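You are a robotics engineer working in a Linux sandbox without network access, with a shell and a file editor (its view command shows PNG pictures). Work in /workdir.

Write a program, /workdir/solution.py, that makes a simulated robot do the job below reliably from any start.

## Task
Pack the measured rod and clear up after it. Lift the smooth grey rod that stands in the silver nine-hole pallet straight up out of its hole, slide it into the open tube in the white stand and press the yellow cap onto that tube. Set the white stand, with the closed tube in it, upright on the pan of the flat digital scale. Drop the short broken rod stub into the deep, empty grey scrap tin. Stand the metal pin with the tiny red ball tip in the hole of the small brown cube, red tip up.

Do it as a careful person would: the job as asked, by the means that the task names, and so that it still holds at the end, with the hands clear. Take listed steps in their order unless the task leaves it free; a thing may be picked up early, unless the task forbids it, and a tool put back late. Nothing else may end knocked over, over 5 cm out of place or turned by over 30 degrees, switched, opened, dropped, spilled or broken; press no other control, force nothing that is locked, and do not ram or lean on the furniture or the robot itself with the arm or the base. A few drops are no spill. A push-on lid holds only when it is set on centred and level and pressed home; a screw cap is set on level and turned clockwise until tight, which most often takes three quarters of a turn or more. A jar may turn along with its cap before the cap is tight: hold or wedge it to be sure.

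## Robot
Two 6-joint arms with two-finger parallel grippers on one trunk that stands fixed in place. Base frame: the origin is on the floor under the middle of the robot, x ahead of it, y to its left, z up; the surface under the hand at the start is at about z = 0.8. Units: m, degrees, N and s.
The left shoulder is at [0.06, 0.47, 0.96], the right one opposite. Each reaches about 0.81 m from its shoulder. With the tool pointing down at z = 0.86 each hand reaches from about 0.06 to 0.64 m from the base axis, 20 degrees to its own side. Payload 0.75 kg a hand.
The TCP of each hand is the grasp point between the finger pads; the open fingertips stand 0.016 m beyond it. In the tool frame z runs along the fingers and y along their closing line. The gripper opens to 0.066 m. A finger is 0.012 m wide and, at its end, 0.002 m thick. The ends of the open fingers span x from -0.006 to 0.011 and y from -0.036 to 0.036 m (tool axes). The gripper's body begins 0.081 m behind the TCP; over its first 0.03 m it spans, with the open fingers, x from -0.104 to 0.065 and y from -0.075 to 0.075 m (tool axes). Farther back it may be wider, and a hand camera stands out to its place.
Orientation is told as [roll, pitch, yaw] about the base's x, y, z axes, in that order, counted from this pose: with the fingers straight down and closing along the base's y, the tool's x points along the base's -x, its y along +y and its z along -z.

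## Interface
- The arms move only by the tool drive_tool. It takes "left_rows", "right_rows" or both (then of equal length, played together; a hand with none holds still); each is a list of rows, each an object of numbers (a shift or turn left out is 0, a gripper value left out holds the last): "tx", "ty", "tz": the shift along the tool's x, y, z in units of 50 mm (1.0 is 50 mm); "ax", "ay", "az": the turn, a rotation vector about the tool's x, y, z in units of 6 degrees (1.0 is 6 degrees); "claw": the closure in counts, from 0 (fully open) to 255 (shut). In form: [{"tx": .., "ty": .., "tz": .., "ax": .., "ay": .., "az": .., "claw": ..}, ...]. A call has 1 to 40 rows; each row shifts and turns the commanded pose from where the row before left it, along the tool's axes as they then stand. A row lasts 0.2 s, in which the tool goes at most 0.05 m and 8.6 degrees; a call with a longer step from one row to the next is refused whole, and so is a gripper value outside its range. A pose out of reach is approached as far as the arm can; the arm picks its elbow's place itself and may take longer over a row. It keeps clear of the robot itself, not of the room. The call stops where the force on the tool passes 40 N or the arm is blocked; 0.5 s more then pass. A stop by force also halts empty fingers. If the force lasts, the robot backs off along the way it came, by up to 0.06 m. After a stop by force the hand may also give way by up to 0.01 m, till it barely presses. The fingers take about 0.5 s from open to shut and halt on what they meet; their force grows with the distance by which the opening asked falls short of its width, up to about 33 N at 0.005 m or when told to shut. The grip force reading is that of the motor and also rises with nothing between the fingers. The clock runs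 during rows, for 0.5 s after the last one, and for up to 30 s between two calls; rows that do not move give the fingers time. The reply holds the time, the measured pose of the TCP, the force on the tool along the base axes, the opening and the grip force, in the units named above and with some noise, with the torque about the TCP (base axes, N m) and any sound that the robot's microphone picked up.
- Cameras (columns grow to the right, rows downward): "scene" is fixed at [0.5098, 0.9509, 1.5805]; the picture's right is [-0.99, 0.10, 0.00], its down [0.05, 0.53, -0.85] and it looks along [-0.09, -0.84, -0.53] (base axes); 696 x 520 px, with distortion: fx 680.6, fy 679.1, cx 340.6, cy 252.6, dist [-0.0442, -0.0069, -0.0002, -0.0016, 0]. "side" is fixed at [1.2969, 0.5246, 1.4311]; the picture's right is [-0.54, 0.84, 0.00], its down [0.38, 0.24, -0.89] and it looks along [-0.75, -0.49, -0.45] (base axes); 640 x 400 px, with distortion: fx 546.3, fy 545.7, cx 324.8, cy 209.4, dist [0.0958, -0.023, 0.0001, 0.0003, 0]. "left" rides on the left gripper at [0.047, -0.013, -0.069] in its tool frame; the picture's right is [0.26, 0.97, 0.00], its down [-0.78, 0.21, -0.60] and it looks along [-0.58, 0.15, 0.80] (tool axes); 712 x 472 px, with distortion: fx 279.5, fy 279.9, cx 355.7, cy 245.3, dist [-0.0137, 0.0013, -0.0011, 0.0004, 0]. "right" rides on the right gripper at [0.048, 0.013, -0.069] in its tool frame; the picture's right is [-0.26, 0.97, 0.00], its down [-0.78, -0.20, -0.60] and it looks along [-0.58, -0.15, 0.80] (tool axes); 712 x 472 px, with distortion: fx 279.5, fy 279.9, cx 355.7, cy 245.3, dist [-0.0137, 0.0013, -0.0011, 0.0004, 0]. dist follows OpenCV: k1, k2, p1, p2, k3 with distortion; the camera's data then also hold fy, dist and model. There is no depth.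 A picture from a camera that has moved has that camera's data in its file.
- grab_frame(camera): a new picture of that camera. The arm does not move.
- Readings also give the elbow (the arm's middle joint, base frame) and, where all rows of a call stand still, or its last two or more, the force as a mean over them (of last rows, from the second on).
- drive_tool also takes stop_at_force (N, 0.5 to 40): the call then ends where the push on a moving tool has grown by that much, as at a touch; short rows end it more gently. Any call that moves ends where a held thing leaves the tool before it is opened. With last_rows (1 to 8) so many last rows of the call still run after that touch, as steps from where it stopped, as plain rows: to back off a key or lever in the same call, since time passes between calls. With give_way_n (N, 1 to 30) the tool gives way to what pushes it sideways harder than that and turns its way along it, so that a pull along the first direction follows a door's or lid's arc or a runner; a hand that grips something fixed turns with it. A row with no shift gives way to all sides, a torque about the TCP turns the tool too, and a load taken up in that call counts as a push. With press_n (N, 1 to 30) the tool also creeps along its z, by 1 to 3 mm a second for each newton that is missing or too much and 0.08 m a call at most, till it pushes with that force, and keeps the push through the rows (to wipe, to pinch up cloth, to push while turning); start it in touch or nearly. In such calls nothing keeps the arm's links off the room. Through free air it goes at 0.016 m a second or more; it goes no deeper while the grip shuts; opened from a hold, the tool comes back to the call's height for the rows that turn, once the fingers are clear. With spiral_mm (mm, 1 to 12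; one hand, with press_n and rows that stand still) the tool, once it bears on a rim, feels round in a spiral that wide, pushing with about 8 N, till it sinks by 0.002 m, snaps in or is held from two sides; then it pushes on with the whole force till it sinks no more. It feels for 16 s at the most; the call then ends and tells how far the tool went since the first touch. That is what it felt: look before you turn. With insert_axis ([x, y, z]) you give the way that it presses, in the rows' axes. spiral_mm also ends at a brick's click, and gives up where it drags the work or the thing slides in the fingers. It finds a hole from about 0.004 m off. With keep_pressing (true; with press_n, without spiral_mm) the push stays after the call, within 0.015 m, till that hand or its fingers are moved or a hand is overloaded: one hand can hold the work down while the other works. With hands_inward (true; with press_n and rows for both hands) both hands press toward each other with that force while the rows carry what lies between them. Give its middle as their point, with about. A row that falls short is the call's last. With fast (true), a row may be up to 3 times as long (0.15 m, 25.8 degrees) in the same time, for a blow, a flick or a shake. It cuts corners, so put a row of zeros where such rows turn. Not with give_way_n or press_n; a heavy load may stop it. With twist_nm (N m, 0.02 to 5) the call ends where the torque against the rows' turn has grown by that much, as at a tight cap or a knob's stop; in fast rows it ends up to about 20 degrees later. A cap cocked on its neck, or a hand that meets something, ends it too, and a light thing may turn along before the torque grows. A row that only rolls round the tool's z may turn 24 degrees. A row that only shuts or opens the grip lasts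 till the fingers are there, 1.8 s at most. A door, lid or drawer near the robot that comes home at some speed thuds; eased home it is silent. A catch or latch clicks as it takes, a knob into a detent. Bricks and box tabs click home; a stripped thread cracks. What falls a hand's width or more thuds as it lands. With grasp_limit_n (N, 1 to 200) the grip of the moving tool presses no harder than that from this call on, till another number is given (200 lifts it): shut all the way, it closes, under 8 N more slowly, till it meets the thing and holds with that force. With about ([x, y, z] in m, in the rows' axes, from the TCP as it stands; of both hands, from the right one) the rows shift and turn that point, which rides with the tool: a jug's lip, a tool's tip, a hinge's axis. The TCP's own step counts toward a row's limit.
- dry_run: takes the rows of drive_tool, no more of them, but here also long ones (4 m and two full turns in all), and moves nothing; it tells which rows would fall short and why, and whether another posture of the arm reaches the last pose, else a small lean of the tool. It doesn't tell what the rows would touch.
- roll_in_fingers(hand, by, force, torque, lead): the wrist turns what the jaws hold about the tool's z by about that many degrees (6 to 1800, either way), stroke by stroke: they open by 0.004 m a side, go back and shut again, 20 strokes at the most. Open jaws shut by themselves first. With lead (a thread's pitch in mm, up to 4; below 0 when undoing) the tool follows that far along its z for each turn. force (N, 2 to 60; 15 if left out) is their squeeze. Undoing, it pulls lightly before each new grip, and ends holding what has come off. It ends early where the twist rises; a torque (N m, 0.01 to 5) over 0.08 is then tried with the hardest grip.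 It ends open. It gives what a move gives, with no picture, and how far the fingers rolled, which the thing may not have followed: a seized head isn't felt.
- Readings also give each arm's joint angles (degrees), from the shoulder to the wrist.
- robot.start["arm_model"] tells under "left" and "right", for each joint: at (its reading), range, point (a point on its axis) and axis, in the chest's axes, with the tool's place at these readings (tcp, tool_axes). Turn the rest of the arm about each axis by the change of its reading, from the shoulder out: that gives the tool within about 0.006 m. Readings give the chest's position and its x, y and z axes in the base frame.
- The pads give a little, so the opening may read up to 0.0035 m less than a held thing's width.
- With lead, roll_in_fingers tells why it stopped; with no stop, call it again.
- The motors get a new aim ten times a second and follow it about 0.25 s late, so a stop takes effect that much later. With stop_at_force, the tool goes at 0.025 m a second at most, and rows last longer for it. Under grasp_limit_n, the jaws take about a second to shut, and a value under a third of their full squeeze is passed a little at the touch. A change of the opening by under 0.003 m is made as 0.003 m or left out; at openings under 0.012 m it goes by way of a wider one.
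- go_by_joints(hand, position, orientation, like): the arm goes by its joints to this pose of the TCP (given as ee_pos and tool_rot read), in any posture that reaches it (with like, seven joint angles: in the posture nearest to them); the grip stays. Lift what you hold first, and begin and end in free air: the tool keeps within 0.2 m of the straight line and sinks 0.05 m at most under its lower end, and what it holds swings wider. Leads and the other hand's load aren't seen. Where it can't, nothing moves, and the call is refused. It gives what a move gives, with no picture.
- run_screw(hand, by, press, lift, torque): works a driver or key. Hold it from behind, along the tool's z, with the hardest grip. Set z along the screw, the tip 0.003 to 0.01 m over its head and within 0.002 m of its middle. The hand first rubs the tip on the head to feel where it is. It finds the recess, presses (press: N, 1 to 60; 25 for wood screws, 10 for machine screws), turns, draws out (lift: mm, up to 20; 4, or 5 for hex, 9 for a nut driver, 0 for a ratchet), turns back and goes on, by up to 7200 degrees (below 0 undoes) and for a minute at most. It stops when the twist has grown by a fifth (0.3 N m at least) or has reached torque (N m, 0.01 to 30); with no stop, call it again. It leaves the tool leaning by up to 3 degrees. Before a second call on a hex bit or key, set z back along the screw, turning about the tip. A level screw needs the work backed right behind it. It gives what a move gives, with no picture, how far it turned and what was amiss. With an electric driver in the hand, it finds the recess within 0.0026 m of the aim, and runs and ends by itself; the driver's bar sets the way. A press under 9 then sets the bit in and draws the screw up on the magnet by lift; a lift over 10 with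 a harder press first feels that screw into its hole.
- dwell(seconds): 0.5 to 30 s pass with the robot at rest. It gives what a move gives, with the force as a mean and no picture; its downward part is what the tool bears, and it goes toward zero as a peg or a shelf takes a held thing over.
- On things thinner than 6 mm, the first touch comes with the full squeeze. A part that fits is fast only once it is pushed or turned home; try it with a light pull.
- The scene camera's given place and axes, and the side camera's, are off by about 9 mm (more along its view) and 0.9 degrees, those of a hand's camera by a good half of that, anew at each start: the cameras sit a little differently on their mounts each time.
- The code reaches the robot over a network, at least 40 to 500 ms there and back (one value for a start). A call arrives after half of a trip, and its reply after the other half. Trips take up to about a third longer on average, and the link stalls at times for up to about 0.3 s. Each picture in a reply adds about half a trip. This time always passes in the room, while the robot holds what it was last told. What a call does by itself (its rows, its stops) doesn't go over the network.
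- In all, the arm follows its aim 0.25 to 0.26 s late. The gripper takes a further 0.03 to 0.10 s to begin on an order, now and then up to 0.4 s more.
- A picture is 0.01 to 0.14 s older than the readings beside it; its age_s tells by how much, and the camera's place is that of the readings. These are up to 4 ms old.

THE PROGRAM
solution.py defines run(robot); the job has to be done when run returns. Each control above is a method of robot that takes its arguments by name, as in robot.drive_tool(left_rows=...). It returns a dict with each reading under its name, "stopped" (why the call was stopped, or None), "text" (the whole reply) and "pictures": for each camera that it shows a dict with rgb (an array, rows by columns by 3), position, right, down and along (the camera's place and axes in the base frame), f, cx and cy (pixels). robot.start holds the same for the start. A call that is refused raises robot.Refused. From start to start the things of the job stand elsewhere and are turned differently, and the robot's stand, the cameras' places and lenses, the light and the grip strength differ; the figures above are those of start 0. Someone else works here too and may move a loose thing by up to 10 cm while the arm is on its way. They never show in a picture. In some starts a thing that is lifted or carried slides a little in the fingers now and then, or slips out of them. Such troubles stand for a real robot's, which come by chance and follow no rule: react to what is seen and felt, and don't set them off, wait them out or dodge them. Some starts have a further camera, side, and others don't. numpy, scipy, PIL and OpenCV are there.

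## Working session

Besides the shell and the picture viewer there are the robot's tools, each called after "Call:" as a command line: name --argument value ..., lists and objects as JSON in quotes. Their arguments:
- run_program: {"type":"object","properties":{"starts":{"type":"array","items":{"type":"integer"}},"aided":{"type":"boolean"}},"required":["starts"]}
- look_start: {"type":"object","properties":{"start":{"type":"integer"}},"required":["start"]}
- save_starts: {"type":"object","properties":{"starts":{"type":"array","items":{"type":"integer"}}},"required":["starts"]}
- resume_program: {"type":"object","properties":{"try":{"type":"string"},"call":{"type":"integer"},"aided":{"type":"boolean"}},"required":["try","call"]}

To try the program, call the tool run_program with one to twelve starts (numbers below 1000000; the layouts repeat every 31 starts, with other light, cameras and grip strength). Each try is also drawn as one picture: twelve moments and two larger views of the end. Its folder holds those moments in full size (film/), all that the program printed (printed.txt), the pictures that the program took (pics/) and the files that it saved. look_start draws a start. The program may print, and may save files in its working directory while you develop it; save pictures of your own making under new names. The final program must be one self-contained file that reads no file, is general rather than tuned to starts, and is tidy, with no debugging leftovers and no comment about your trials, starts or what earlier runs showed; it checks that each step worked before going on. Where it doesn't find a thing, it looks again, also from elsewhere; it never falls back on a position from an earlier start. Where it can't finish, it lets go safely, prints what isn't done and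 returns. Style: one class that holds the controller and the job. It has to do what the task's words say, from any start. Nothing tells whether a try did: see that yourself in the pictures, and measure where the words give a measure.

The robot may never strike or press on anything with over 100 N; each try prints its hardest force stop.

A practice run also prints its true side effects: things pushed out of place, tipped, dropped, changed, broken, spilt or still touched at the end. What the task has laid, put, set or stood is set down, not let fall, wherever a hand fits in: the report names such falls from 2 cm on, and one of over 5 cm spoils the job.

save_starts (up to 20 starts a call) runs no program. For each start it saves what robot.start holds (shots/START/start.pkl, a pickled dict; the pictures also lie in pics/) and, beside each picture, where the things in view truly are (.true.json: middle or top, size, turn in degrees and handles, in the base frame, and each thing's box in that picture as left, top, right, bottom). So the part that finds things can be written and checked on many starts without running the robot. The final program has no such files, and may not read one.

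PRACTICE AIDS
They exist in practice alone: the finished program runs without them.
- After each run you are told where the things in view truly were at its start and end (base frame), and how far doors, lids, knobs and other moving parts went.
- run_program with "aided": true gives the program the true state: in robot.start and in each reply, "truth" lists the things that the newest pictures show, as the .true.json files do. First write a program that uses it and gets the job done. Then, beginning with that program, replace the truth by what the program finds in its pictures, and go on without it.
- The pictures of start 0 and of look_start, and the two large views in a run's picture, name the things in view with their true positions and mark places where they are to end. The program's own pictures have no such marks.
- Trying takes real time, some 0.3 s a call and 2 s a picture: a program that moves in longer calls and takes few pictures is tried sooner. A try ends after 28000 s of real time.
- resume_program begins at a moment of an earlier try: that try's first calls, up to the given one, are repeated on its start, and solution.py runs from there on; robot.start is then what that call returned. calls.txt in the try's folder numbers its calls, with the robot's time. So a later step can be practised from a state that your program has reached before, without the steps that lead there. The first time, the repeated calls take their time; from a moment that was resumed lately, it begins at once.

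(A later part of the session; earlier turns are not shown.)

Call:
run_program --starts '[65,66,67,68,70,71,72,73,74,75,76,100]' --aided true

```text
start 65: the program ran to its end; ended at 512 s after 327 calls; force stops 0; side effects: none; picture: runs/033_start65/film.png
truly, at the start (base frame, m): carbide rod blank middle [0.469, -0.206, 0.894], turned -180.0 degrees; yellow cap packing tube top [0.5, -0.08, 0.809], turned -180.0 degrees; packing tube middle [0.5, -0.08, 0.85], turned -180.0 degrees; tube stand middle [0.5, -0.08, 0.82], turned -180.0 degrees; flat digital scale pan top [0.538, 0.07, 0.818], turned -90.0 degrees; broken rod stub middle [0.373, 0.102, 0.815], turned 16.0 degrees; carbide scrap tin middle [0.426, 0.214, 0.838], turned 1.0 degrees; ruby tipped master pin middle [0.405, -0.21, 0.869], turned -180.0 degrees; master pin stand bore top [0.32, -0.13, 0.808], turned -180.0 degrees; master pin stand middle [0.32, -0.13, 0.82], turned -180.0 degrees; aluminium rod pallet middle [0.432, -0.248, 0.833], turned -180.0 degrees; flat digital scale tare button middle [0.434, 0.015, 0.819], slid to -0.0 (shut 0.0, open 0.002); tube cap middle [0.37, -0.06, 0.814], turned -180.0 degrees; flat digital scale middle [0.52, 0.07, 0.809], turned -90.0 degrees; oil felt tin middle [0.33, 0.35, 0.808], turned -180.0 degrees; felt oiling block middle [0.34, 0.47, 0.812], turned -165.0 degrees
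truly, at the end (base frame, m): carbide rod blank middle [0.53, 0.063, 0.878], turned -92.0 degrees; yellow cap packing tube top [0.53, 0.062, 0.827], turned -102.0 degrees; packing tube middle [0.53, 0.062, 0.868], turned -102.0 degrees; tube stand middle [0.53, 0.062, 0.838], turned -120.0 degrees; flat digital scale pan top [0.538, 0.07, 0.818], turned -90.0 degrees; broken rod stub middle [0.405, 0.214, 0.81], turned 103.0 degrees; carbide scrap tin middle [0.425, 0.214, 0.838], turned 1.0 degrees; ruby tipped master pin middle [0.315, -0.127, 0.852], turned -135.0 degrees; master pin stand bore top [0.316, -0.127, 0.808], turned -179.0 degrees; felt oiling block middle [0.34, 0.47, 0.812], turned -165.0 degrees; oil felt tin middle [0.33, 0.35, 0.808], turned -180.0 degrees; rubber stamp middle [0.35, 0.55, 0.839], turned -100.0 degrees; aluminium rod pallet middle [0.432, -0.248, 0.833], turned 180.0 degrees; bench brush middle [0.567, 0.497, 0.822], turned -160.0 degrees; machine hatch door middle [0.34, -0.645, 1.366], slid to 0.0 (shut 0.0, open 0.37); measuring spindle middle [0.3, -0.82, 1.124], turned to 0.0 degrees (shut 0.0, open 360.0)
truly, parts that move: flat digital scale tare button slides from 0 (shut) to 2 (open) mm: -0 at the start, -0 to -0 on the way, -0 at the end; ink pad lid turns from 0 (shut) to 180 (open) degrees: 180 at the start, 180 to 180 on the way, 180 at the end; machine hatch door slides from 0 (shut) to 370 (open) mm: 0 at the start, 0 to 0 on the way, 0 at the end; measuring spindle turns from 0 (shut) to 360 (open) degrees: 0 at the start, 0 to 0 on the way, 0 at the end

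start 66: the program ran to its end; ended at 620 s after 308 calls; force stops 0; side effects: none; picture: runs/033_start66/film.png
truly, at the start (base frame, m): carbide rod blank middle [0.5, -0.326, 0.894], turned 180.0 degrees; yellow cap packing tube top [0.53, -0.2, 0.809], turned 180.0 degrees; packing tube middle [0.53, -0.2, 0.85], turned 180.0 degrees; tube stand middle [0.53, -0.2, 0.82], turned 180.0 degrees; flat digital scale pan top [0.568, -0.05, 0.818], turned -90.0 degrees; broken rod stub middle [0.372, -0.11, 0.815], turned 64.0 degrees; carbide scrap tin middle [0.451, 0.112, 0.838], turned 102.0 degrees; ruby tipped master pin middle [0.436, -0.331, 0.869], turned 180.0 degrees; master pin stand bore top [0.35, -0.25, 0.808], turned 180.0 degrees; flat digital scale tare button middle [0.464, -0.105, 0.819], slid to -0.0 (shut 0.0, open 0.002); oil felt tin middle [0.36, 0.23, 0.808], turned 180.0 degrees; tube cap middle [0.4, -0.18, 0.814], turned 180.0 degrees; master pin stand middle [0.35, -0.25, 0.82], turned 180.0 degrees; aluminium rod pallet middle [0.463, -0.368, 0.833], turned 180.0 degrees; flat digital scale middle [0.55, -0.05, 0.809], turned -90.0 degrees; felt oiling block middle [0.37, 0.35, 0.812], turned -165.0 degrees
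truly, at the end (base frame, m): carbide rod blank middle [0.571, -0.059, 0.878], turned -164.0 degrees; yellow cap packing tube top [0.571, -0.059, 0.827], turned -148.0 degrees; packing tube middle [0.571, -0.059, 0.868], turned -148.0 degrees; tube stand middle [0.57, -0.059, 0.838], turned -165.0 degrees; flat digital scale pan top [0.568, -0.05, 0.818], turned -90.0 degrees; broken rod stub middle [0.467, 0.112, 0.81], turned 89.0 degrees; carbide scrap tin middle [0.451, 0.112, 0.838], turned 102.0 degrees; ruby tipped master pin middle [0.35, -0.253, 0.852], turned -44.0 degrees; master pin stand bore top [0.35, -0.253, 0.808], turned 179.0 degrees; aluminium rod pallet middle [0.463, -0.368, 0.833], turned 180.0 degrees; felt oiling block middle [0.37, 0.35, 0.812], turned -165.0 degrees; master pin stand middle [0.35, -0.253, 0.82], turned 179.0 degrees; oil felt tin middle [0.36, 0.23, 0.808], turned 180.0 degrees; machine hatch door middle [0.34, -0.696, 1.366], slid to 0.0 (shut 0.0, open 0.37); chuck jaw middle [0.3, -0.857, 1.145], slid to -0.0 (shut 0.0, open 0.003); flat digital scale tare button middle [0.464, -0.105, 0.819], slid to -0.0 (shut 0.0, open 0.002)
truly, parts that move: flat digital scale tare button slides from 0 (shut) to 2 (open) mm: -0 at the start, -0 to -0 on the way, -0 at the end; ink pad lid turns from 0 (shut) to 180 (open) degrees: 180 at the start, 180 to 180 on the way, 180 at the end; machine hatch door slides from 0 (shut) to 370 (open) mm: 0 at the start, 0 to 0 on the way, 0 at the end; chuck jaw slides from 0 (shut) to 3 (open) mm: -0 at the start, -0 to -0 on the way, -0 at the end; measuring spindle turns from 0 (shut) to 360 (open) degrees: 0 at the start, 0 to 0 on the way, 0 at the end

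start 67: the program ran to its end; ended at 477 s after 284 calls; force stops 0; side effects: none; picture: runs/033_start67/film.png
truly, at the start (base frame, m): carbide rod blank middle [0.519, -0.314, 0.894], turned -180.0 degrees; yellow cap packing tube top [0.55, -0.188, 0.809], turned -180.0 degrees; packing tube middle [0.55, -0.188, 0.85], turned -180.0 degrees; tube stand middle [0.55, -0.188, 0.82], turned -180.0 degrees; flat digital scale pan top [0.588, -0.038, 0.818], turned -90.0 degrees; broken rod stub middle [0.389, -0.08, 0.815], turned 35.0 degrees; carbide scrap tin middle [0.371, 0.029, 0.838], turned 171.0 degrees; ruby tipped master pin middle [0.455, -0.318, 0.869], turned -180.0 degrees; master pin stand bore top [0.37, -0.238, 0.808], turned -180.0 degrees; aluminium rod pallet middle [0.482, -0.356, 0.833], turned -180.0 degrees; master pin stand middle [0.37, -0.238, 0.82], turned -180.0 degrees; tube cap middle [0.42, -0.168, 0.814], turned -180.0 degrees; flat digital scale tare button middle [0.484, -0.093, 0.819], slid to -0.0 (shut 0.0, open 0.002); oil felt tin middle [0.38, 0.242, 0.808], turned -180.0 degrees; flat digital scale middle [0.57, -0.038, 0.809], turned -90.0 degrees; machine hatch door middle [0.39, -0.645, 1.366], slid to 0.0 (shut 0.0, open 0.37)
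truly, at the end (base frame, m): carbide rod blank middle [0.581, -0.048, 0.878], turned -161.0 degrees; yellow cap packing tube top [0.582, -0.048, 0.827], turned -150.0 degrees; packing tube middle [0.582, -0.048, 0.868], turned -150.0 degrees; tube stand middle [0.582, -0.047, 0.838], turned -150.0 degrees; flat digital scale pan top [0.588, -0.038, 0.818], turned -90.0 degrees; broken rod stub middle [0.365, 0.015, 0.81], turned -28.0 degrees; carbide scrap tin middle [0.371, 0.029, 0.838], turned 171.0 degrees; ruby tipped master pin middle [0.371, -0.24, 0.852], turned 16.0 degrees; master pin stand bore top [0.37, -0.24, 0.808], turned -179.0 degrees; felt oiling block middle [0.39, 0.362, 0.812], turned -165.0 degrees; rubber stamp middle [0.4, 0.55, 0.839], turned -100.0 degrees; aluminium rod pallet middle [0.482, -0.356, 0.833], turned 180.0 degrees; master pin stand middle [0.37, -0.24, 0.82], turned -179.0 degrees; oil felt tin middle [0.38, 0.242, 0.808], turned -180.0 degrees; machine hatch door middle [0.39, -0.645, 1.366], slid to 0.0 (shut 0.0, open 0.37); ink pad lid middle [0.415, 0.677, 0.803], turned to 180.0 degrees (shut 0.0, open 180.0)
truly, parts that move: flat digital scale tare button slides from 0 (shut) to 2 (open) mm: -0 at the start, -0 to -0 on the way, -0 at the end; machine hatch door slides from 0 (shut) to 370 (open) mm: 0 at the start, 0 to 0 on the way, 0 at the end; ink pad lid turns from 0 (shut) to 180 (open) degrees: 180 at the start, 180 to 180 on the way, 180 at the end

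start 68: the program ran to its end; ended at 466 s after 274 calls; force stops 0; side effects: none; picture: runs/033_start68/film.png
truly, at the start (base frame, m): carbide rod blank middle [0.519, -0.399, 0.894], turned 180.0 degrees; yellow cap packing tube top [0.55, -0.272, 0.809], turned 180.0 degrees; packing tube middle [0.55, -0.272, 0.85], turned 180.0 degrees; tube stand middle [0.55, -0.272, 0.82], turned 180.0 degrees; flat digital scale pan top [0.588, -0.122, 0.818], turned -90.0 degrees; broken rod stub middle [0.434, -0.085, 0.815], turned -17.0 degrees; carbide scrap tin middle [0.467, 0.027, 0.838], turned 167.0 degrees; ruby tipped master pin middle [0.455, -0.404, 0.869], turned 180.0 degrees; master pin stand bore top [0.37, -0.322, 0.808], turned 180.0 degrees; rubber stamp middle [0.4, 0.55, 0.839], turned -100.0 degrees; machine hatch door middle [0.39, -0.646, 1.366], slid to 0.0 (shut 0.0, open 0.37); bench brush middle [0.617, 0.497, 0.822], turned -160.0 degrees; felt oiling block middle [0.39, 0.278, 0.812], turned -165.0 degrees; ink pad lid middle [0.415, 0.677, 0.803], turned to 180.0 degrees (shut 0.0, open 180.0); aluminium rod pallet middle [0.482, -0.441, 0.833], turned 180.0 degrees; ink pad middle [0.415, 0.749, 0.807], turned 180.0 degrees
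truly, at the end (base frame, m): carbide rod blank middle [0.592, -0.133, 0.878], turned 153.0 degrees; yellow cap packing tube top [0.592, -0.133, 0.827], turned 168.0 degrees; packing tube middle [0.592, -0.133, 0.868], turned 168.0 degrees; tube stand middle [0.591, -0.134, 0.838], turned 180.0 degrees; flat digital scale pan top [0.588, -0.122, 0.818], turned -90.0 degrees; broken rod stub middle [0.469, 0.046, 0.81], turned -15.0 degrees; carbide scrap tin middle [0.468, 0.028, 0.838], turned 167.0 degrees; ruby tipped master pin middle [0.372, -0.323, 0.852], turned 3.0 degrees; master pin stand bore top [0.371, -0.324, 0.808], turned 179.0 degrees; master pin stand middle [0.371, -0.324, 0.82], turned 179.0 degrees; rubber stamp middle [0.4, 0.55, 0.839], turned -100.0 degrees; aluminium rod pallet middle [0.482, -0.441, 0.833], turned 180.0 degrees; felt oiling block middle [0.39, 0.278, 0.812], turned -165.0 degrees; machine hatch door middle [0.39, -0.646, 1.366], slid to 0.0 (shut 0.0, open 0.37); bench brush middle [0.617, 0.497, 0.822], turned -160.0 degrees; ink pad lid middle [0.415, 0.677, 0.803], turned to 180.0 degrees (shut 0.0, open 180.0)
truly, parts that move: machine hatch door slides from 0 (shut) to 370 (open) mm: 0 at the start, 0 to 0 on the way, 0 at the end; ink pad lid turns from 0 (shut) to 180 (open) degrees: 180 at the start, 180 to 180 on the way, 180 at the end; measuring spindle turns from 0 (shut) to 360 (open) degrees: 0 at the start, 0 to 0 on the way, 0 at the end; flat digital scale tare button slides from 0 (shut) to 2 (open) mm: -0 at the start, -0 to -0 on the way, -0 at the end

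start 70: the program ran to its end; ended at 536 s after 291 calls; force stops 0; side effects: none; picture: runs/033_start70/film.png
truly, at the start (base frame, m): carbide rod blank middle [0.519, -0.315, 0.894], turned 180.0 degrees; yellow cap packing tube top [0.55, -0.188, 0.809], turned 180.0 degrees; packing tube middle [0.55, -0.188, 0.85], turned 180.0 degrees; tube stand middle [0.55, -0.188, 0.82], turned 180.0 degrees; flat digital scale pan top [0.588, -0.038, 0.818], turned -90.0 degrees; broken rod stub middle [0.418, -0.015, 0.815], turned -21.0 degrees; carbide scrap tin middle [0.5, 0.135, 0.838], turned 163.0 degrees; ruby tipped master pin middle [0.455, -0.32, 0.869], turned 180.0 degrees; master pin stand bore top [0.37, -0.238, 0.808], turned 180.0 degrees; master pin stand middle [0.37, -0.238, 0.82], turned 180.0 degrees; aluminium rod pallet middle [0.482, -0.357, 0.833], turned 180.0 degrees; flat digital scale tare button middle [0.484, -0.093, 0.819], slid to -0.0 (shut 0.0, open 0.002); tube cap middle [0.42, -0.168, 0.814], turned 180.0 degrees; oil felt tin middle [0.38, 0.242, 0.808], turned 180.0 degrees; flat digital scale middle [0.57, -0.038, 0.809], turned -90.0 degrees; felt oiling block middle [0.39, 0.362, 0.812], turned -165.0 degrees
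truly, at the end (base frame, m): carbide rod blank middle [0.581, -0.048, 0.878], turned 175.0 degrees; yellow cap packing tube top [0.581, -0.049, 0.827], turned -172.0 degrees; packing tube middle [0.581, -0.049, 0.868], turned -172.0 degrees; tube stand middle [0.581, -0.049, 0.838], turned -165.0 degrees; flat digital scale pan top [0.588, -0.038, 0.818], turned -90.0 degrees; broken rod stub middle [0.484, 0.152, 0.81], turned 84.0 degrees; carbide scrap tin middle [0.497, 0.135, 0.838], turned 163.0 degrees; ruby tipped master pin middle [0.371, -0.239, 0.852], turned 14.0 degrees; master pin stand bore top [0.371, -0.239, 0.808], turned -179.0 degrees; felt oiling block middle [0.39, 0.362, 0.812], turned -165.0 degrees; rubber stamp middle [0.4, 0.55, 0.839], turned -100.0 degrees; aluminium rod pallet middle [0.482, -0.357, 0.833], turned 180.0 degrees; master pin stand middle [0.371, -0.239, 0.82], turned -179.0 degrees; oil felt tin middle [0.38, 0.242, 0.808], turned 180.0 degrees; machine hatch door middle [0.39, -0.646, 1.366], slid to 0.0 (shut 0.0, open 0.37); bench brush middle [0.617, 0.497, 0.822], turned -160.0 degrees
truly, parts that move: flat digital scale tare button slides from 0 (shut) to 2 (open) mm: -0 at the start, -0 to -0 on the way, -0 at the end; machine hatch door slides from 0 (shut) to 370 (open) mm: 0 at the start, 0 to 0 on the way, 0 at the end; ink pad lid turns from 0 (shut) to 180 (open) degrees: 180 at the start, 180 to 180 on the way, 180 at the end

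start 71: the program ran to its end; ended at 556 s after 312 calls; force stops 0; side effects: none; picture: runs/033_start71/film.png
truly, at the start (base frame, m): carbide rod blank middle [0.519, -0.208, 0.894], turned -180.0 degrees; yellow cap packing tube top [0.55, -0.081, 0.809], turned -180.0 degrees; packing tube middle [0.55, -0.081, 0.85], turned -180.0 degrees; tube stand middle [0.55, -0.081, 0.82], turned -180.0 degrees; flat digital scale pan top [0.588, 0.069, 0.818], turned -90.0 degrees; broken rod stub middle [0.383, 0.14, 0.815], turned -34.0 degrees; carbide scrap tin middle [0.379, 0.22, 0.838], turned 27.0 degrees; ruby tipped master pin middle [0.455, -0.212, 0.869], turned -180.0 degrees; master pin stand bore top [0.37, -0.131, 0.808], turned -180.0 degrees; master pin stand middle [0.37, -0.131, 0.82], turned -180.0 degrees; tube cap middle [0.42, -0.061, 0.814], turned -180.0 degrees; aluminium rod pallet middle [0.482, -0.25, 0.833], turned -180.0 degrees; flat digital scale tare button middle [0.484, 0.014, 0.819], slid to -0.0 (shut 0.0, open 0.002); oil felt tin middle [0.38, 0.349, 0.808], turned -180.0 degrees; flat digital scale middle [0.57, 0.069, 0.809], turned -90.0 degrees
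truly, at the end (base frame, m): carbide rod blank middle [0.571, 0.054, 0.878], turned -135.0 degrees; yellow cap packing tube top [0.572, 0.053, 0.827], turned -147.0 degrees; packing tube middle [0.572, 0.053, 0.868], turned -147.0 degrees; tube stand middle [0.571, 0.051, 0.838], turned -135.0 degrees; flat digital scale pan top [0.588, 0.069, 0.818], turned -90.0 degrees; broken rod stub middle [0.366, 0.22, 0.81], turned -100.0 degrees; carbide scrap tin middle [0.379, 0.22, 0.838], turned 27.0 degrees; ruby tipped master pin middle [0.371, -0.132, 0.852], turned 17.0 degrees; master pin stand bore top [0.371, -0.133, 0.808], turned -178.0 degrees; felt oiling block middle [0.39, 0.469, 0.812], turned -165.0 degrees; oil felt tin middle [0.38, 0.349, 0.808], turned -180.0 degrees; rubber stamp middle [0.4, 0.55, 0.839], turned -100.0 degrees; aluminium rod pallet middle [0.482, -0.25, 0.833], turned 180.0 degrees; machine hatch door middle [0.39, -0.645, 1.366], slid to 0.0 (shut 0.0, open 0.37); chuck jaw middle [0.35, -0.807, 1.145], slid to -0.0 (shut 0.0, open 0.003); bench brush middle [0.617, 0.497, 0.822], turned -160.0 degrees
truly, parts that move: flat digital scale tare button slides from 0 (shut) to 2 (open) mm: -0 at the start, -0 to -0 on the way, -0 at the end; ink pad lid turns from 0 (shut) to 180 (open) degrees: 180 at the start, 180 to 180 on the way, 180 at the end; machine hatch door slides from 0 (shut) to 370 (open) mm: 0 at the start, 0 to 0 on the way, 0 at the end; chuck jaw slides from 0 (shut) to 3 (open) mm: -0 at the start, -0 to -0 on the way, -0 at the end; measuring spindle turns from 0 (shut) to 360 (open) degrees: 0 at the start, 0 to 0 on the way, 0 at the end

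start 72: the program ran to its end; ended at 602 s after 301 calls; force stops 0; side effects: none; picture: runs/033_start72/film.png
truly, at the start (base frame, m): carbide rod blank middle [0.519, -0.309, 0.894], turned 180.0 degrees; yellow cap packing tube top [0.55, -0.183, 0.809], turned 180.0 degrees; packing tube middle [0.55, -0.183, 0.85], turned 180.0 degrees; tube stand middle [0.55, -0.183, 0.82], turned 180.0 degrees; flat digital scale pan top [0.588, -0.033, 0.818], turned -90.0 degrees; broken rod stub middle [0.405, -0.046, 0.815], turned -161.0 degrees; carbide scrap tin middle [0.392, 0.099, 0.838], turned 71.0 degrees; ruby tipped master pin middle [0.455, -0.314, 0.869], turned 180.0 degrees; master pin stand bore top [0.37, -0.233, 0.808], turned 180.0 degrees; tube cap middle [0.42, -0.163, 0.814], turned 180.0 degrees; flat digital scale tare button middle [0.484, -0.088, 0.819], slid to -0.0 (shut 0.0, open 0.002); aluminium rod pallet middle [0.482, -0.351, 0.833], turned 180.0 degrees; master pin stand middle [0.37, -0.233, 0.82], turned 180.0 degrees; machine hatch door middle [0.39, -0.646, 1.366], slid to 0.0 (shut 0.0, open 0.37); oil felt tin middle [0.38, 0.247, 0.808], turned 180.0 degrees; flat digital scale middle [0.57, -0.033, 0.809], turned -90.0 degrees
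truly, at the end (base frame, m): carbide rod blank middle [0.581, -0.041, 0.878], turned 168.0 degrees; yellow cap packing tube top [0.58, -0.041, 0.827], turned -162.0 degrees; packing tube middle [0.58, -0.041, 0.868], turned -162.0 degrees; tube stand middle [0.58, -0.041, 0.838], turned -150.0 degrees; flat digital scale pan top [0.588, -0.033, 0.818], turned -90.0 degrees; broken rod stub middle [0.41, 0.1, 0.81], turned -78.0 degrees; carbide scrap tin middle [0.393, 0.1, 0.838], turned 71.0 degrees; ruby tipped master pin middle [0.372, -0.236, 0.852], turned -104.0 degrees; master pin stand bore top [0.372, -0.236, 0.808], turned 178.0 degrees; felt oiling block middle [0.39, 0.367, 0.812], turned -165.0 degrees; aluminium rod pallet middle [0.482, -0.351, 0.833], turned 180.0 degrees; master pin stand middle [0.372, -0.236, 0.82], turned 178.0 degrees; oil felt tin middle [0.38, 0.247, 0.808], turned 180.0 degrees; machine hatch door middle [0.39, -0.646, 1.366], slid to 0.0 (shut 0.0, open 0.37); chuck jaw middle [0.35, -0.807, 1.145], slid to -0.0 (shut 0.0, open 0.003); measuring spindle middle [0.35, -0.82, 1.124], turned to 0.0 degrees (shut 0.0, open 360.0)
truly, parts that move: flat digital scale tare button slides from 0 (shut) to 2 (open) mm: -0 at the start, -0 to -0 on the way, -0 at the end; machine hatch door slides from 0 (shut) to 370 (open) mm: 0 at the start, 0 to 0 on the way, 0 at the end; ink pad lid turns from 0 (shut) to 180 (open) degrees: 180 at the start, 180 to 180 on the way, 180 at the end; chuck jaw slides from 0 (shut) to 3 (open) mm: -0 at the start, -0 to -0 on the way, -0 at the end; measuring spindle turns from 0 (shut) to 360 (open) degrees: 0 at the start, 0 to 0 on the way, 0 at the end

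start 73: the program ran to its end; ended at 613 s after 300 calls; force stops 0; side effects: none; picture: runs/033_start73/film.png
truly, at the start (base frame, m): carbide rod blank middle [0.519, -0.227, 0.894], turned 180.0 degrees; yellow cap packing tube top [0.55, -0.101, 0.809], turned 180.0 degrees; packing tube middle [0.55, -0.101, 0.85], turned 180.0 degrees; tube stand middle [0.55, -0.101, 0.82], turned 180.0 degrees; flat digital scale pan top [0.588, 0.049, 0.818], turned -90.0 degrees; broken rod stub middle [0.46, -0.063, 0.815], turned 162.0 degrees; carbide scrap tin middle [0.461, 0.222, 0.838], turned -2.0 degrees; ruby tipped master pin middle [0.455, -0.232, 0.869], turned 180.0 degrees; master pin stand bore top [0.37, -0.151, 0.808], turned 180.0 degrees; master pin stand middle [0.37, -0.151, 0.82], turned 180.0 degrees; tube cap middle [0.42, -0.081, 0.814], turned 180.0 degrees; aluminium rod pallet middle [0.482, -0.269, 0.833], turned 180.0 degrees; flat digital scale tare button middle [0.484, -0.006, 0.819], slid to -0.0 (shut 0.0, open 0.002); oil felt tin middle [0.38, 0.329, 0.808], turned 180.0 degrees; flat digital scale middle [0.57, 0.049, 0.809], turned -90.0 degrees; felt oiling block middle [0.39, 0.449, 0.812], turned -165.0 degrees
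truly, at the end (base frame, m): carbide rod blank middle [0.58, 0.04, 0.878], turned -132.0 degrees; yellow cap packing tube top [0.581, 0.04, 0.827], turned -138.0 degrees; packing tube middle [0.581, 0.04, 0.868], turned -138.0 degrees; tube stand middle [0.581, 0.04, 0.838], turned -135.0 degrees; flat digital scale pan top [0.588, 0.049, 0.818], turned -90.0 degrees; broken rod stub middle [0.471, 0.221, 0.81], turned -83.0 degrees; carbide scrap tin middle [0.462, 0.222, 0.838], turned -2.0 degrees; ruby tipped master pin middle [0.369, -0.153, 0.852], turned 18.0 degrees; master pin stand bore top [0.37, -0.153, 0.808], turned -179.0 degrees; oil felt tin middle [0.38, 0.329, 0.808], turned 180.0 degrees; aluminium rod pallet middle [0.482, -0.269, 0.833], turned 180.0 degrees; machine hatch door middle [0.39, -0.646, 1.366], slid to 0.0 (shut 0.0, open 0.37); master pin stand middle [0.37, -0.153, 0.82], turned -179.0 degrees; bench brush middle [0.617, 0.497, 0.822], turned -160.0 degrees; measuring spindle middle [0.35, -0.82, 1.124], turned to 0.0 degrees (shut 0.0, open 360.0)
truly, parts that move: flat digital scale tare button slides from 0 (shut) to 2 (open) mm: -0 at the start, -0 to -0 on the way, -0 at the end; ink pad lid turns from 0 (shut) to 180 (open) degrees: 180 at the start, 180 to 180 on the way, 180 at the end; machine hatch door slides from 0 (shut) to 370 (open) mm: 0 at the start, 0 to 0 on the way, 0 at the end; measuring spindle turns from 0 (shut) to 360 (open) degrees: 0 at the start, 0 to 0 on the way, 0 at the end

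start 74: the program ran to its end; ended at 590 s after 281 calls; force stops 0; side effects: none; picture: runs/033_start74/film.png
truly, at the start (base frame, m): carbide rod blank middle [0.512, -0.326, 0.894], turned 180.0 degrees; yellow cap packing tube top [0.542, -0.2, 0.809], turned 180.0 degrees; packing tube middle [0.542, -0.2, 0.85], turned 180.0 degrees; tube stand middle [0.542, -0.2, 0.82], turned 180.0 degrees; flat digital scale pan top [0.58, -0.05, 0.818], turned -90.0 degrees; broken rod stub middle [0.351, -0.003, 0.815], turned -59.0 degrees; carbide scrap tin middle [0.435, 0.101, 0.838], turned 171.0 degrees; ruby tipped master pin middle [0.448, -0.331, 0.869], turned 180.0 degrees; master pin stand bore top [0.362, -0.25, 0.808], turned 180.0 degrees; oil felt tin middle [0.372, 0.23, 0.808], turned 180.0 degrees; flat digital scale tare button middle [0.476, -0.105, 0.819], slid to -0.0 (shut 0.0, open 0.002); master pin stand middle [0.362, -0.25, 0.82], turned 180.0 degrees; tube cap middle [0.412, -0.18, 0.814], turned 180.0 degrees; aluminium rod pallet middle [0.475, -0.368, 0.833], turned 180.0 degrees; flat digital scale middle [0.562, -0.05, 0.809], turned -90.0 degrees; felt oiling block middle [0.382, 0.35, 0.812], turned -165.0 degrees
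truly, at the end (base frame, m): carbide rod blank middle [0.571, -0.06, 0.878], turned 171.0 degrees; yellow cap packing tube top [0.571, -0.061, 0.827], turned -173.0 degrees; packing tube middle [0.571, -0.061, 0.868], turned -173.0 degrees; tube stand middle [0.571, -0.06, 0.838], turned -165.0 degrees; flat digital scale pan top [0.58, -0.05, 0.818], turned -90.0 degrees; broken rod stub middle [0.418, 0.102, 0.81], turned -96.0 degrees; carbide scrap tin middle [0.435, 0.101, 0.838], turned 171.0 degrees; ruby tipped master pin middle [0.362, -0.253, 0.852], turned 6.0 degrees; master pin stand bore top [0.362, -0.252, 0.808], turned 179.0 degrees; aluminium rod pallet middle [0.475, -0.368, 0.833], turned 180.0 degrees; master pin stand middle [0.362, -0.252, 0.82], turned 179.0 degrees; oil felt tin middle [0.372, 0.23, 0.808], turned 180.0 degrees; machine hatch door middle [0.34, -0.696, 1.366], slid to 0.0 (shut 0.0, open 0.37); measuring spindle middle [0.3, -0.87, 1.124], turned to 0.0 degrees (shut 0.0, open 360.0)
truly, parts that move: flat digital scale tare button slides from 0 (shut) to 2 (open) mm: -0 at the start, -0 to -0 on the way, -0 at the end; ink pad lid turns from 0 (shut) to 180 (open) degrees: 180 at the start, 180 to 180 on the way, 180 at the end; machine hatch door slides from 0 (shut) to 370 (open) mm: 0 at the start, 0 to 0 on the way, 0 at the end; measuring spindle turns from 0 (shut) to 360 (open) degrees: 0 at the start, 0 to 0 on the way, 0 at the end

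start 75: the program ran to its end; ended at 509 s after 281 calls; force stops 0; side effects: none; picture: runs/033_start75/film.png
truly, at the start (base frame, m): carbide rod blank middle [0.519, -0.385, 0.894], turned -180.0 degrees; yellow cap packing tube top [0.55, -0.258, 0.809], turned -180.0 degrees; packing tube middle [0.55, -0.258, 0.85], turned -180.0 degrees; tube stand middle [0.55, -0.258, 0.82], turned -180.0 degrees; flat digital scale pan top [0.588, -0.108, 0.818], turned -90.0 degrees; broken rod stub middle [0.391, -0.099, 0.815], turned 83.0 degrees; carbide scrap tin middle [0.383, -0.024, 0.838], turned -169.0 degrees; ruby tipped master pin middle [0.455, -0.389, 0.869], turned -180.0 degrees; master pin stand bore top [0.37, -0.308, 0.808], turned -180.0 degrees; rubber stamp middle [0.4, 0.55, 0.839], turned -100.0 degrees; master pin stand middle [0.37, -0.308, 0.82], turned -180.0 degrees; aluminium rod pallet middle [0.482, -0.427, 0.833], turned -180.0 degrees; bench brush middle [0.617, 0.497, 0.822], turned -160.0 degrees; tube cap middle [0.42, -0.238, 0.814], turned -180.0 degrees; felt oiling block middle [0.39, 0.292, 0.812], turned -165.0 degrees; ink pad lid middle [0.415, 0.677, 0.803], turned to 180.0 degrees (shut 0.0, open 180.0)
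truly, at the end (base frame, m): carbide rod blank middle [0.59, -0.108, 0.878], turned -145.0 degrees; yellow cap packing tube top [0.59, -0.108, 0.827], turned -165.0 degrees; packing tube middle [0.59, -0.108, 0.868], turned -165.0 degrees; tube stand middle [0.59, -0.109, 0.838], turned -165.0 degrees; flat digital scale pan top [0.588, -0.108, 0.818], turned -90.0 degrees; broken rod stub middle [0.369, -0.009, 0.81], turned 32.0 degrees; carbide scrap tin middle [0.382, -0.022, 0.838], turned -169.0 degrees; ruby tipped master pin middle [0.37, -0.311, 0.852], turned 6.0 degrees; master pin stand bore top [0.37, -0.311, 0.808], turned 179.0 degrees; master pin stand middle [0.37, -0.311, 0.82], turned 179.0 degrees; rubber stamp middle [0.4, 0.55, 0.839], turned -100.0 degrees; aluminium rod pallet middle [0.482, -0.427, 0.833], turned 180.0 degrees; felt oiling block middle [0.39, 0.292, 0.812], turned -165.0 degrees; machine hatch door middle [0.39, -0.645, 1.366], slid to 0.0 (shut 0.0, open 0.37); oil felt tin middle [0.38, 0.172, 0.808], turned -180.0 degrees; chuck jaw middle [0.35, -0.807, 1.145], slid to -0.0 (shut 0.0, open 0.003)
truly, parts that move: ink pad lid turns from 0 (shut) to 180 (open) degrees: 180 at the start, 180 to 180 on the way, 180 at the end; machine hatch door slides from 0 (shut) to 370 (open) mm: 0 at the start, 0 to 0 on the way, 0 at the end; flat digital scale tare button slides from 0 (shut) to 2 (open) mm: -0 at the start, -0 to -0 on the way, -0 at the end; chuck jaw slides from 0 (shut) to 3 (open) mm: -0 at the start, -0 to -0 on the way, -0 at the end

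start 76: the program ran to its end; ended at 478 s after 292 calls; force stops 0; side effects: none; picture: runs/033_start76/film.png
truly, at the start (base frame, m): carbide rod blank middle [0.519, -0.336, 0.894], turned 180.0 degrees; yellow cap packing tube top [0.55, -0.21, 0.809], turned 180.0 degrees; packing tube middle [0.55, -0.21, 0.85], turned 180.0 degrees; tube stand middle [0.55, -0.21, 0.82], turned 180.0 degrees; flat digital scale pan top [0.588, -0.06, 0.818], turned -90.0 degrees; broken rod stub middle [0.428, -0.021, 0.815], turned -109.0 degrees; carbide scrap tin middle [0.391, 0.081, 0.838], turned 163.0 degrees; ruby tipped master pin middle [0.455, -0.341, 0.869], turned 180.0 degrees; master pin stand bore top [0.37, -0.26, 0.808], turned 180.0 degrees; oil felt tin middle [0.38, 0.22, 0.808], turned 180.0 degrees; flat digital scale tare button middle [0.484, -0.115, 0.819], slid to -0.0 (shut 0.0, open 0.002); tube cap middle [0.42, -0.19, 0.814], turned 180.0 degrees; master pin stand middle [0.37, -0.26, 0.82], turned 180.0 degrees; flat digital scale middle [0.57, -0.06, 0.809], turned -90.0 degrees; aluminium rod pallet middle [0.482, -0.378, 0.833], turned 180.0 degrees; machine hatch door middle [0.39, -0.646, 1.366], slid to 0.0 (shut 0.0, open 0.37)
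truly, at the end (base frame, m): carbide rod blank middle [0.582, -0.069, 0.878], turned 177.0 degrees; yellow cap packing tube top [0.582, -0.07, 0.827], turned -150.0 degrees; packing tube middle [0.582, -0.07, 0.868], turned -150.0 degrees; tube stand middle [0.581, -0.07, 0.838], turned -166.0 degrees; flat digital scale pan top [0.588, -0.06, 0.818], turned -90.0 degrees; broken rod stub middle [0.386, 0.103, 0.81], turned 158.0 degrees; carbide scrap tin middle [0.392, 0.083, 0.838], turned 162.0 degrees; ruby tipped master pin middle [0.372, -0.26, 0.852], turned 5.0 degrees; master pin stand bore top [0.371, -0.261, 0.808], turned 180.0 degrees; felt oiling block middle [0.39, 0.34, 0.812], turned -165.0 degrees; aluminium rod pallet middle [0.482, -0.378, 0.833], turned 180.0 degrees; master pin stand middle [0.371, -0.261, 0.82], turned 180.0 degrees; oil felt tin middle [0.38, 0.22, 0.808], turned 180.0 degrees; machine hatch door middle [0.39, -0.646, 1.366], slid to 0.0 (shut 0.0, open 0.37); chuck jaw middle [0.35, -0.807, 1.145], slid to -0.0 (shut 0.0, open 0.003); measuring spindle middle [0.35, -0.82, 1.124], turned to 0.0 degrees (shut 0.0, open 360.0)
truly, parts that move: flat digital scale tare button slides from 0 (shut) to 2 (open) mm: -0 at the start, -0 to -0 on the way, -0 at the end; machine hatch door slides from 0 (shut) to 370 (open) mm: 0 at the start, 0 to 0 on the way, 0 at the end; ink pad lid turns from 0 (shut) to 180 (open) degrees: 180 at the start, 180 to 180 on the way, 180 at the end; chuck jaw slides from 0 (shut) to 3 (open) mm: -0 at the start, -0 to -0 on the way, -0 at the end; measuring spindle turns from 0 (shut) to 360 (open) degrees: 0 at the start, 0 to 0 on the way, 0 at the end

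start 100: the program ran to its end; ended at 823 s after 386 calls; force stops 18, the hardest at 40 N; side effects: none; picture: runs/033_start100/film.png
truly, at the start (base frame, m): carbide rod blank middle [0.569, -0.217, 0.894], turned 180.0 degrees; yellow cap packing tube top [0.6, -0.091, 0.809], turned 180.0 degrees; packing tube middle [0.6, -0.091, 0.85], turned 180.0 degrees; tube stand middle [0.6, -0.091, 0.82], turned 180.0 degrees; flat digital scale pan top [0.638, 0.059, 0.818], turned -90.0 degrees; broken rod stub middle [0.509, -0.059, 0.815], turned -53.0 degrees; carbide scrap tin middle [0.427, 0.215, 0.838], turned -166.0 degrees; ruby tipped master pin middle [0.505, -0.222, 0.869], turned 180.0 degrees; master pin stand bore top [0.42, -0.141, 0.808], turned 180.0 degrees; master pin stand middle [0.42, -0.141, 0.82], turned 180.0 degrees; tube cap middle [0.47, -0.071, 0.814], turned 180.0 degrees; aluminium rod pallet middle [0.532, -0.259, 0.833], turned 180.0 degrees; flat digital scale tare button middle [0.534, 0.004, 0.819], slid to -0.0 (shut 0.0, open 0.002); oil felt tin middle [0.43, 0.339, 0.808], turned 180.0 degrees; flat digital scale middle [0.62, 0.059, 0.809], turned -90.0 degrees
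truly, at the end (base frame, m): carbide rod blank middle [0.622, 0.073, 0.878], turned 28.0 degrees; yellow cap packing tube top [0.621, 0.073, 0.827], turned -6.0 degrees; packing tube middle [0.621, 0.073, 0.868], turned -6.0 degrees; tube stand middle [0.621, 0.073, 0.838], turned -28.0 degrees; flat digital scale pan top [0.639, 0.064, 0.818], turned -88.0 degrees; broken rod stub middle [0.458, 0.214, 0.819], turned -151.0 degrees; carbide scrap tin middle [0.428, 0.215, 0.838], turned -166.0 degrees; ruby tipped master pin middle [0.422, -0.141, 0.852], turned 70.0 degrees; master pin stand bore top [0.422, -0.141, 0.808], turned 180.0 degrees; felt oiling block middle [0.44, 0.459, 0.812], turned -165.0 degrees; oil felt tin middle [0.43, 0.339, 0.808], turned 180.0 degrees; rubber stamp middle [0.45, 0.55, 0.839], turned -100.0 degrees; aluminium rod pallet middle [0.532, -0.259, 0.833], turned 180.0 degrees; machine hatch door middle [0.44, -0.646, 1.366], slid to 0.0 (shut 0.0, open 0.37); measuring spindle middle [0.4, -0.82, 1.124], turned to 0.0 degrees (shut 0.0, open 360.0); master pin stand middle [0.422, -0.141, 0.82], turned 180.0 degrees
truly, parts that move: flat digital scale tare button slides from 0 (shut) to 2 (open) mm: -0 at the start, -0 to 0.4 on the way, -0 at the end; ink pad lid turns from 0 (shut) to 180 (open) degrees: 180 at the start, 180 to 180 on the way, 180 at the end; machine hatch door slides from 0 (shut) to 370 (open) mm: 0 at the start, 0 to 0 on the way, 0 at the end; measuring spindle turns from 0 (shut) to 360 (open) degrees: 0 at the start, 0 to 0 on the way, 0 at the end
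```

```bash
cd /workdir/dev; ./sm 033 | cut -c1-700; ./py troubles.py 033 | cut -c1-400; grep -n "JOINTS\|SETBACK\|> [a-z]*_[a-z]*$" ../runs/033_start100/log.txt | cut -c1-120 | head -50
```

```text
100: rod 87+|cap 128-|cap 153+|185 scale has been moved.|186 STOP-r-force|191 right arm was stopped on its way.|192 STOP-r-force|197 right arm was stopped on its way.|198 STOP-r-force|203 right arm was stopped on its way.|238 STOP-l-held|239 stand slipped out of the fingers.|239 S stand|pin 373+ 
65: rod 95+|cap 162-|cap 193+|pin 316+ 
66: rod 90+|cap 147+|233 S pin 247 pin has been moved.|pin 296+ 
67: rod 91+|cap 148+|pin 273+ 
68: rod 90+|cap 144+|pin 263+ 
70: rod 92+|cap 151+|pin 279+ 
71: rod 93+|cap 140-|cap 170+|pin 300+ 
72: rod 92+|cap 149+|231 S pin 243 pin has been moved.|pin 290+ 
73: rod 95+|cap 157+|pin 288+ 
74: rod 90+|cap 147+|pin 269+ 
75: rod 92+|cap 151+|pin 270+ 
76: rod 94+|cap 153+|pin 280+ 
033_start100 186 t383 force r [58 42 34] z61; 187 t385 force r [58 42 37] z65; 188 t387 force r [58 41 40] z67; 189 t389 force r [57 41 42] z70; 190 t391 force r [56 41 45] z73; 191 t392 force r [55 41 47] z75; 192 t395 force r [55 41 50] z78
033_start66 228 t424 ruby tipped master pin moved [23 -3  0] near 96
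65: 39 > pack_rod
67: 39  JOINTS plan rod r 5.7 h84 g34 rel35 roll0 1s
99: 58  JOINTS pick rod [26 23 85  3 39 -7]
139: 87  JOINTS enter rod [ 33  44  46   8  57 -16]
157: 98 > cap_tube
158: 98  > orient_cap
165:100  JOINTS plan cap r 7.9 h18 g48 rel35 roll-0 0s
192:114  JOINTS pick cap [ 55  47  69 -40  61  90]
215:128  JOINTS enter cap [ 38  35  76 -24  20  24]
257:153  JOINTS enter cap [36 46 55 -7 45  9]
270:158 > weigh_stand
282:163  JOINTS plan stand r 21.4 h g60 rel50 roll0 1s
314:182  JOINTS pick stand [ 46  49  68 -58  42  83]
319:185 SETBACK the scale has been moved.
320:185 > weigh_stand
333:191 SETBACK the right arm was stopped on its way.
334:191 > weigh_stand
347:197 SETBACK the right arm was stopped on its way.
361:203 SETBACK the right arm was stopped on its way.
362:203 > weigh_stand
384:215  JOINTS release stand [ 41  34  85  59  42 -90]
397:221  JOINTS plan stand l 12.3 h g60 rel35 roll-1 1s
426:237  JOINTS pick stand [-40  36  86 -36  45  73]
429:239 SETBACK the stand slipped out of the fingers.
430:239 > weigh_stand
461:260  JOINTS plan stand l 12.3 h g60 rel35 roll-0 1s
490:276  JOINTS pick stand [-40  35  86 -36  42  70]
513:289  JOINTS release stand [-39  40  59  10  46 -16]
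517:290 > scrap_stub
519:290  JOINTS plan stub l 9.5 h18 g30 rel50 roll-0 1s
547:305  JOINTS pick stub [-56  55  60  50  27 -64]
570:319 > stand_pin
572:319  JOINTS plan pin r 12.7 h44 g26 rel70 roll0 0s
612:344  JOINTS pick pin [ 36  44  56 -16  91 -53]
658:373  JOINTS enter pin [ 66  43  87 -71  84 130]
```

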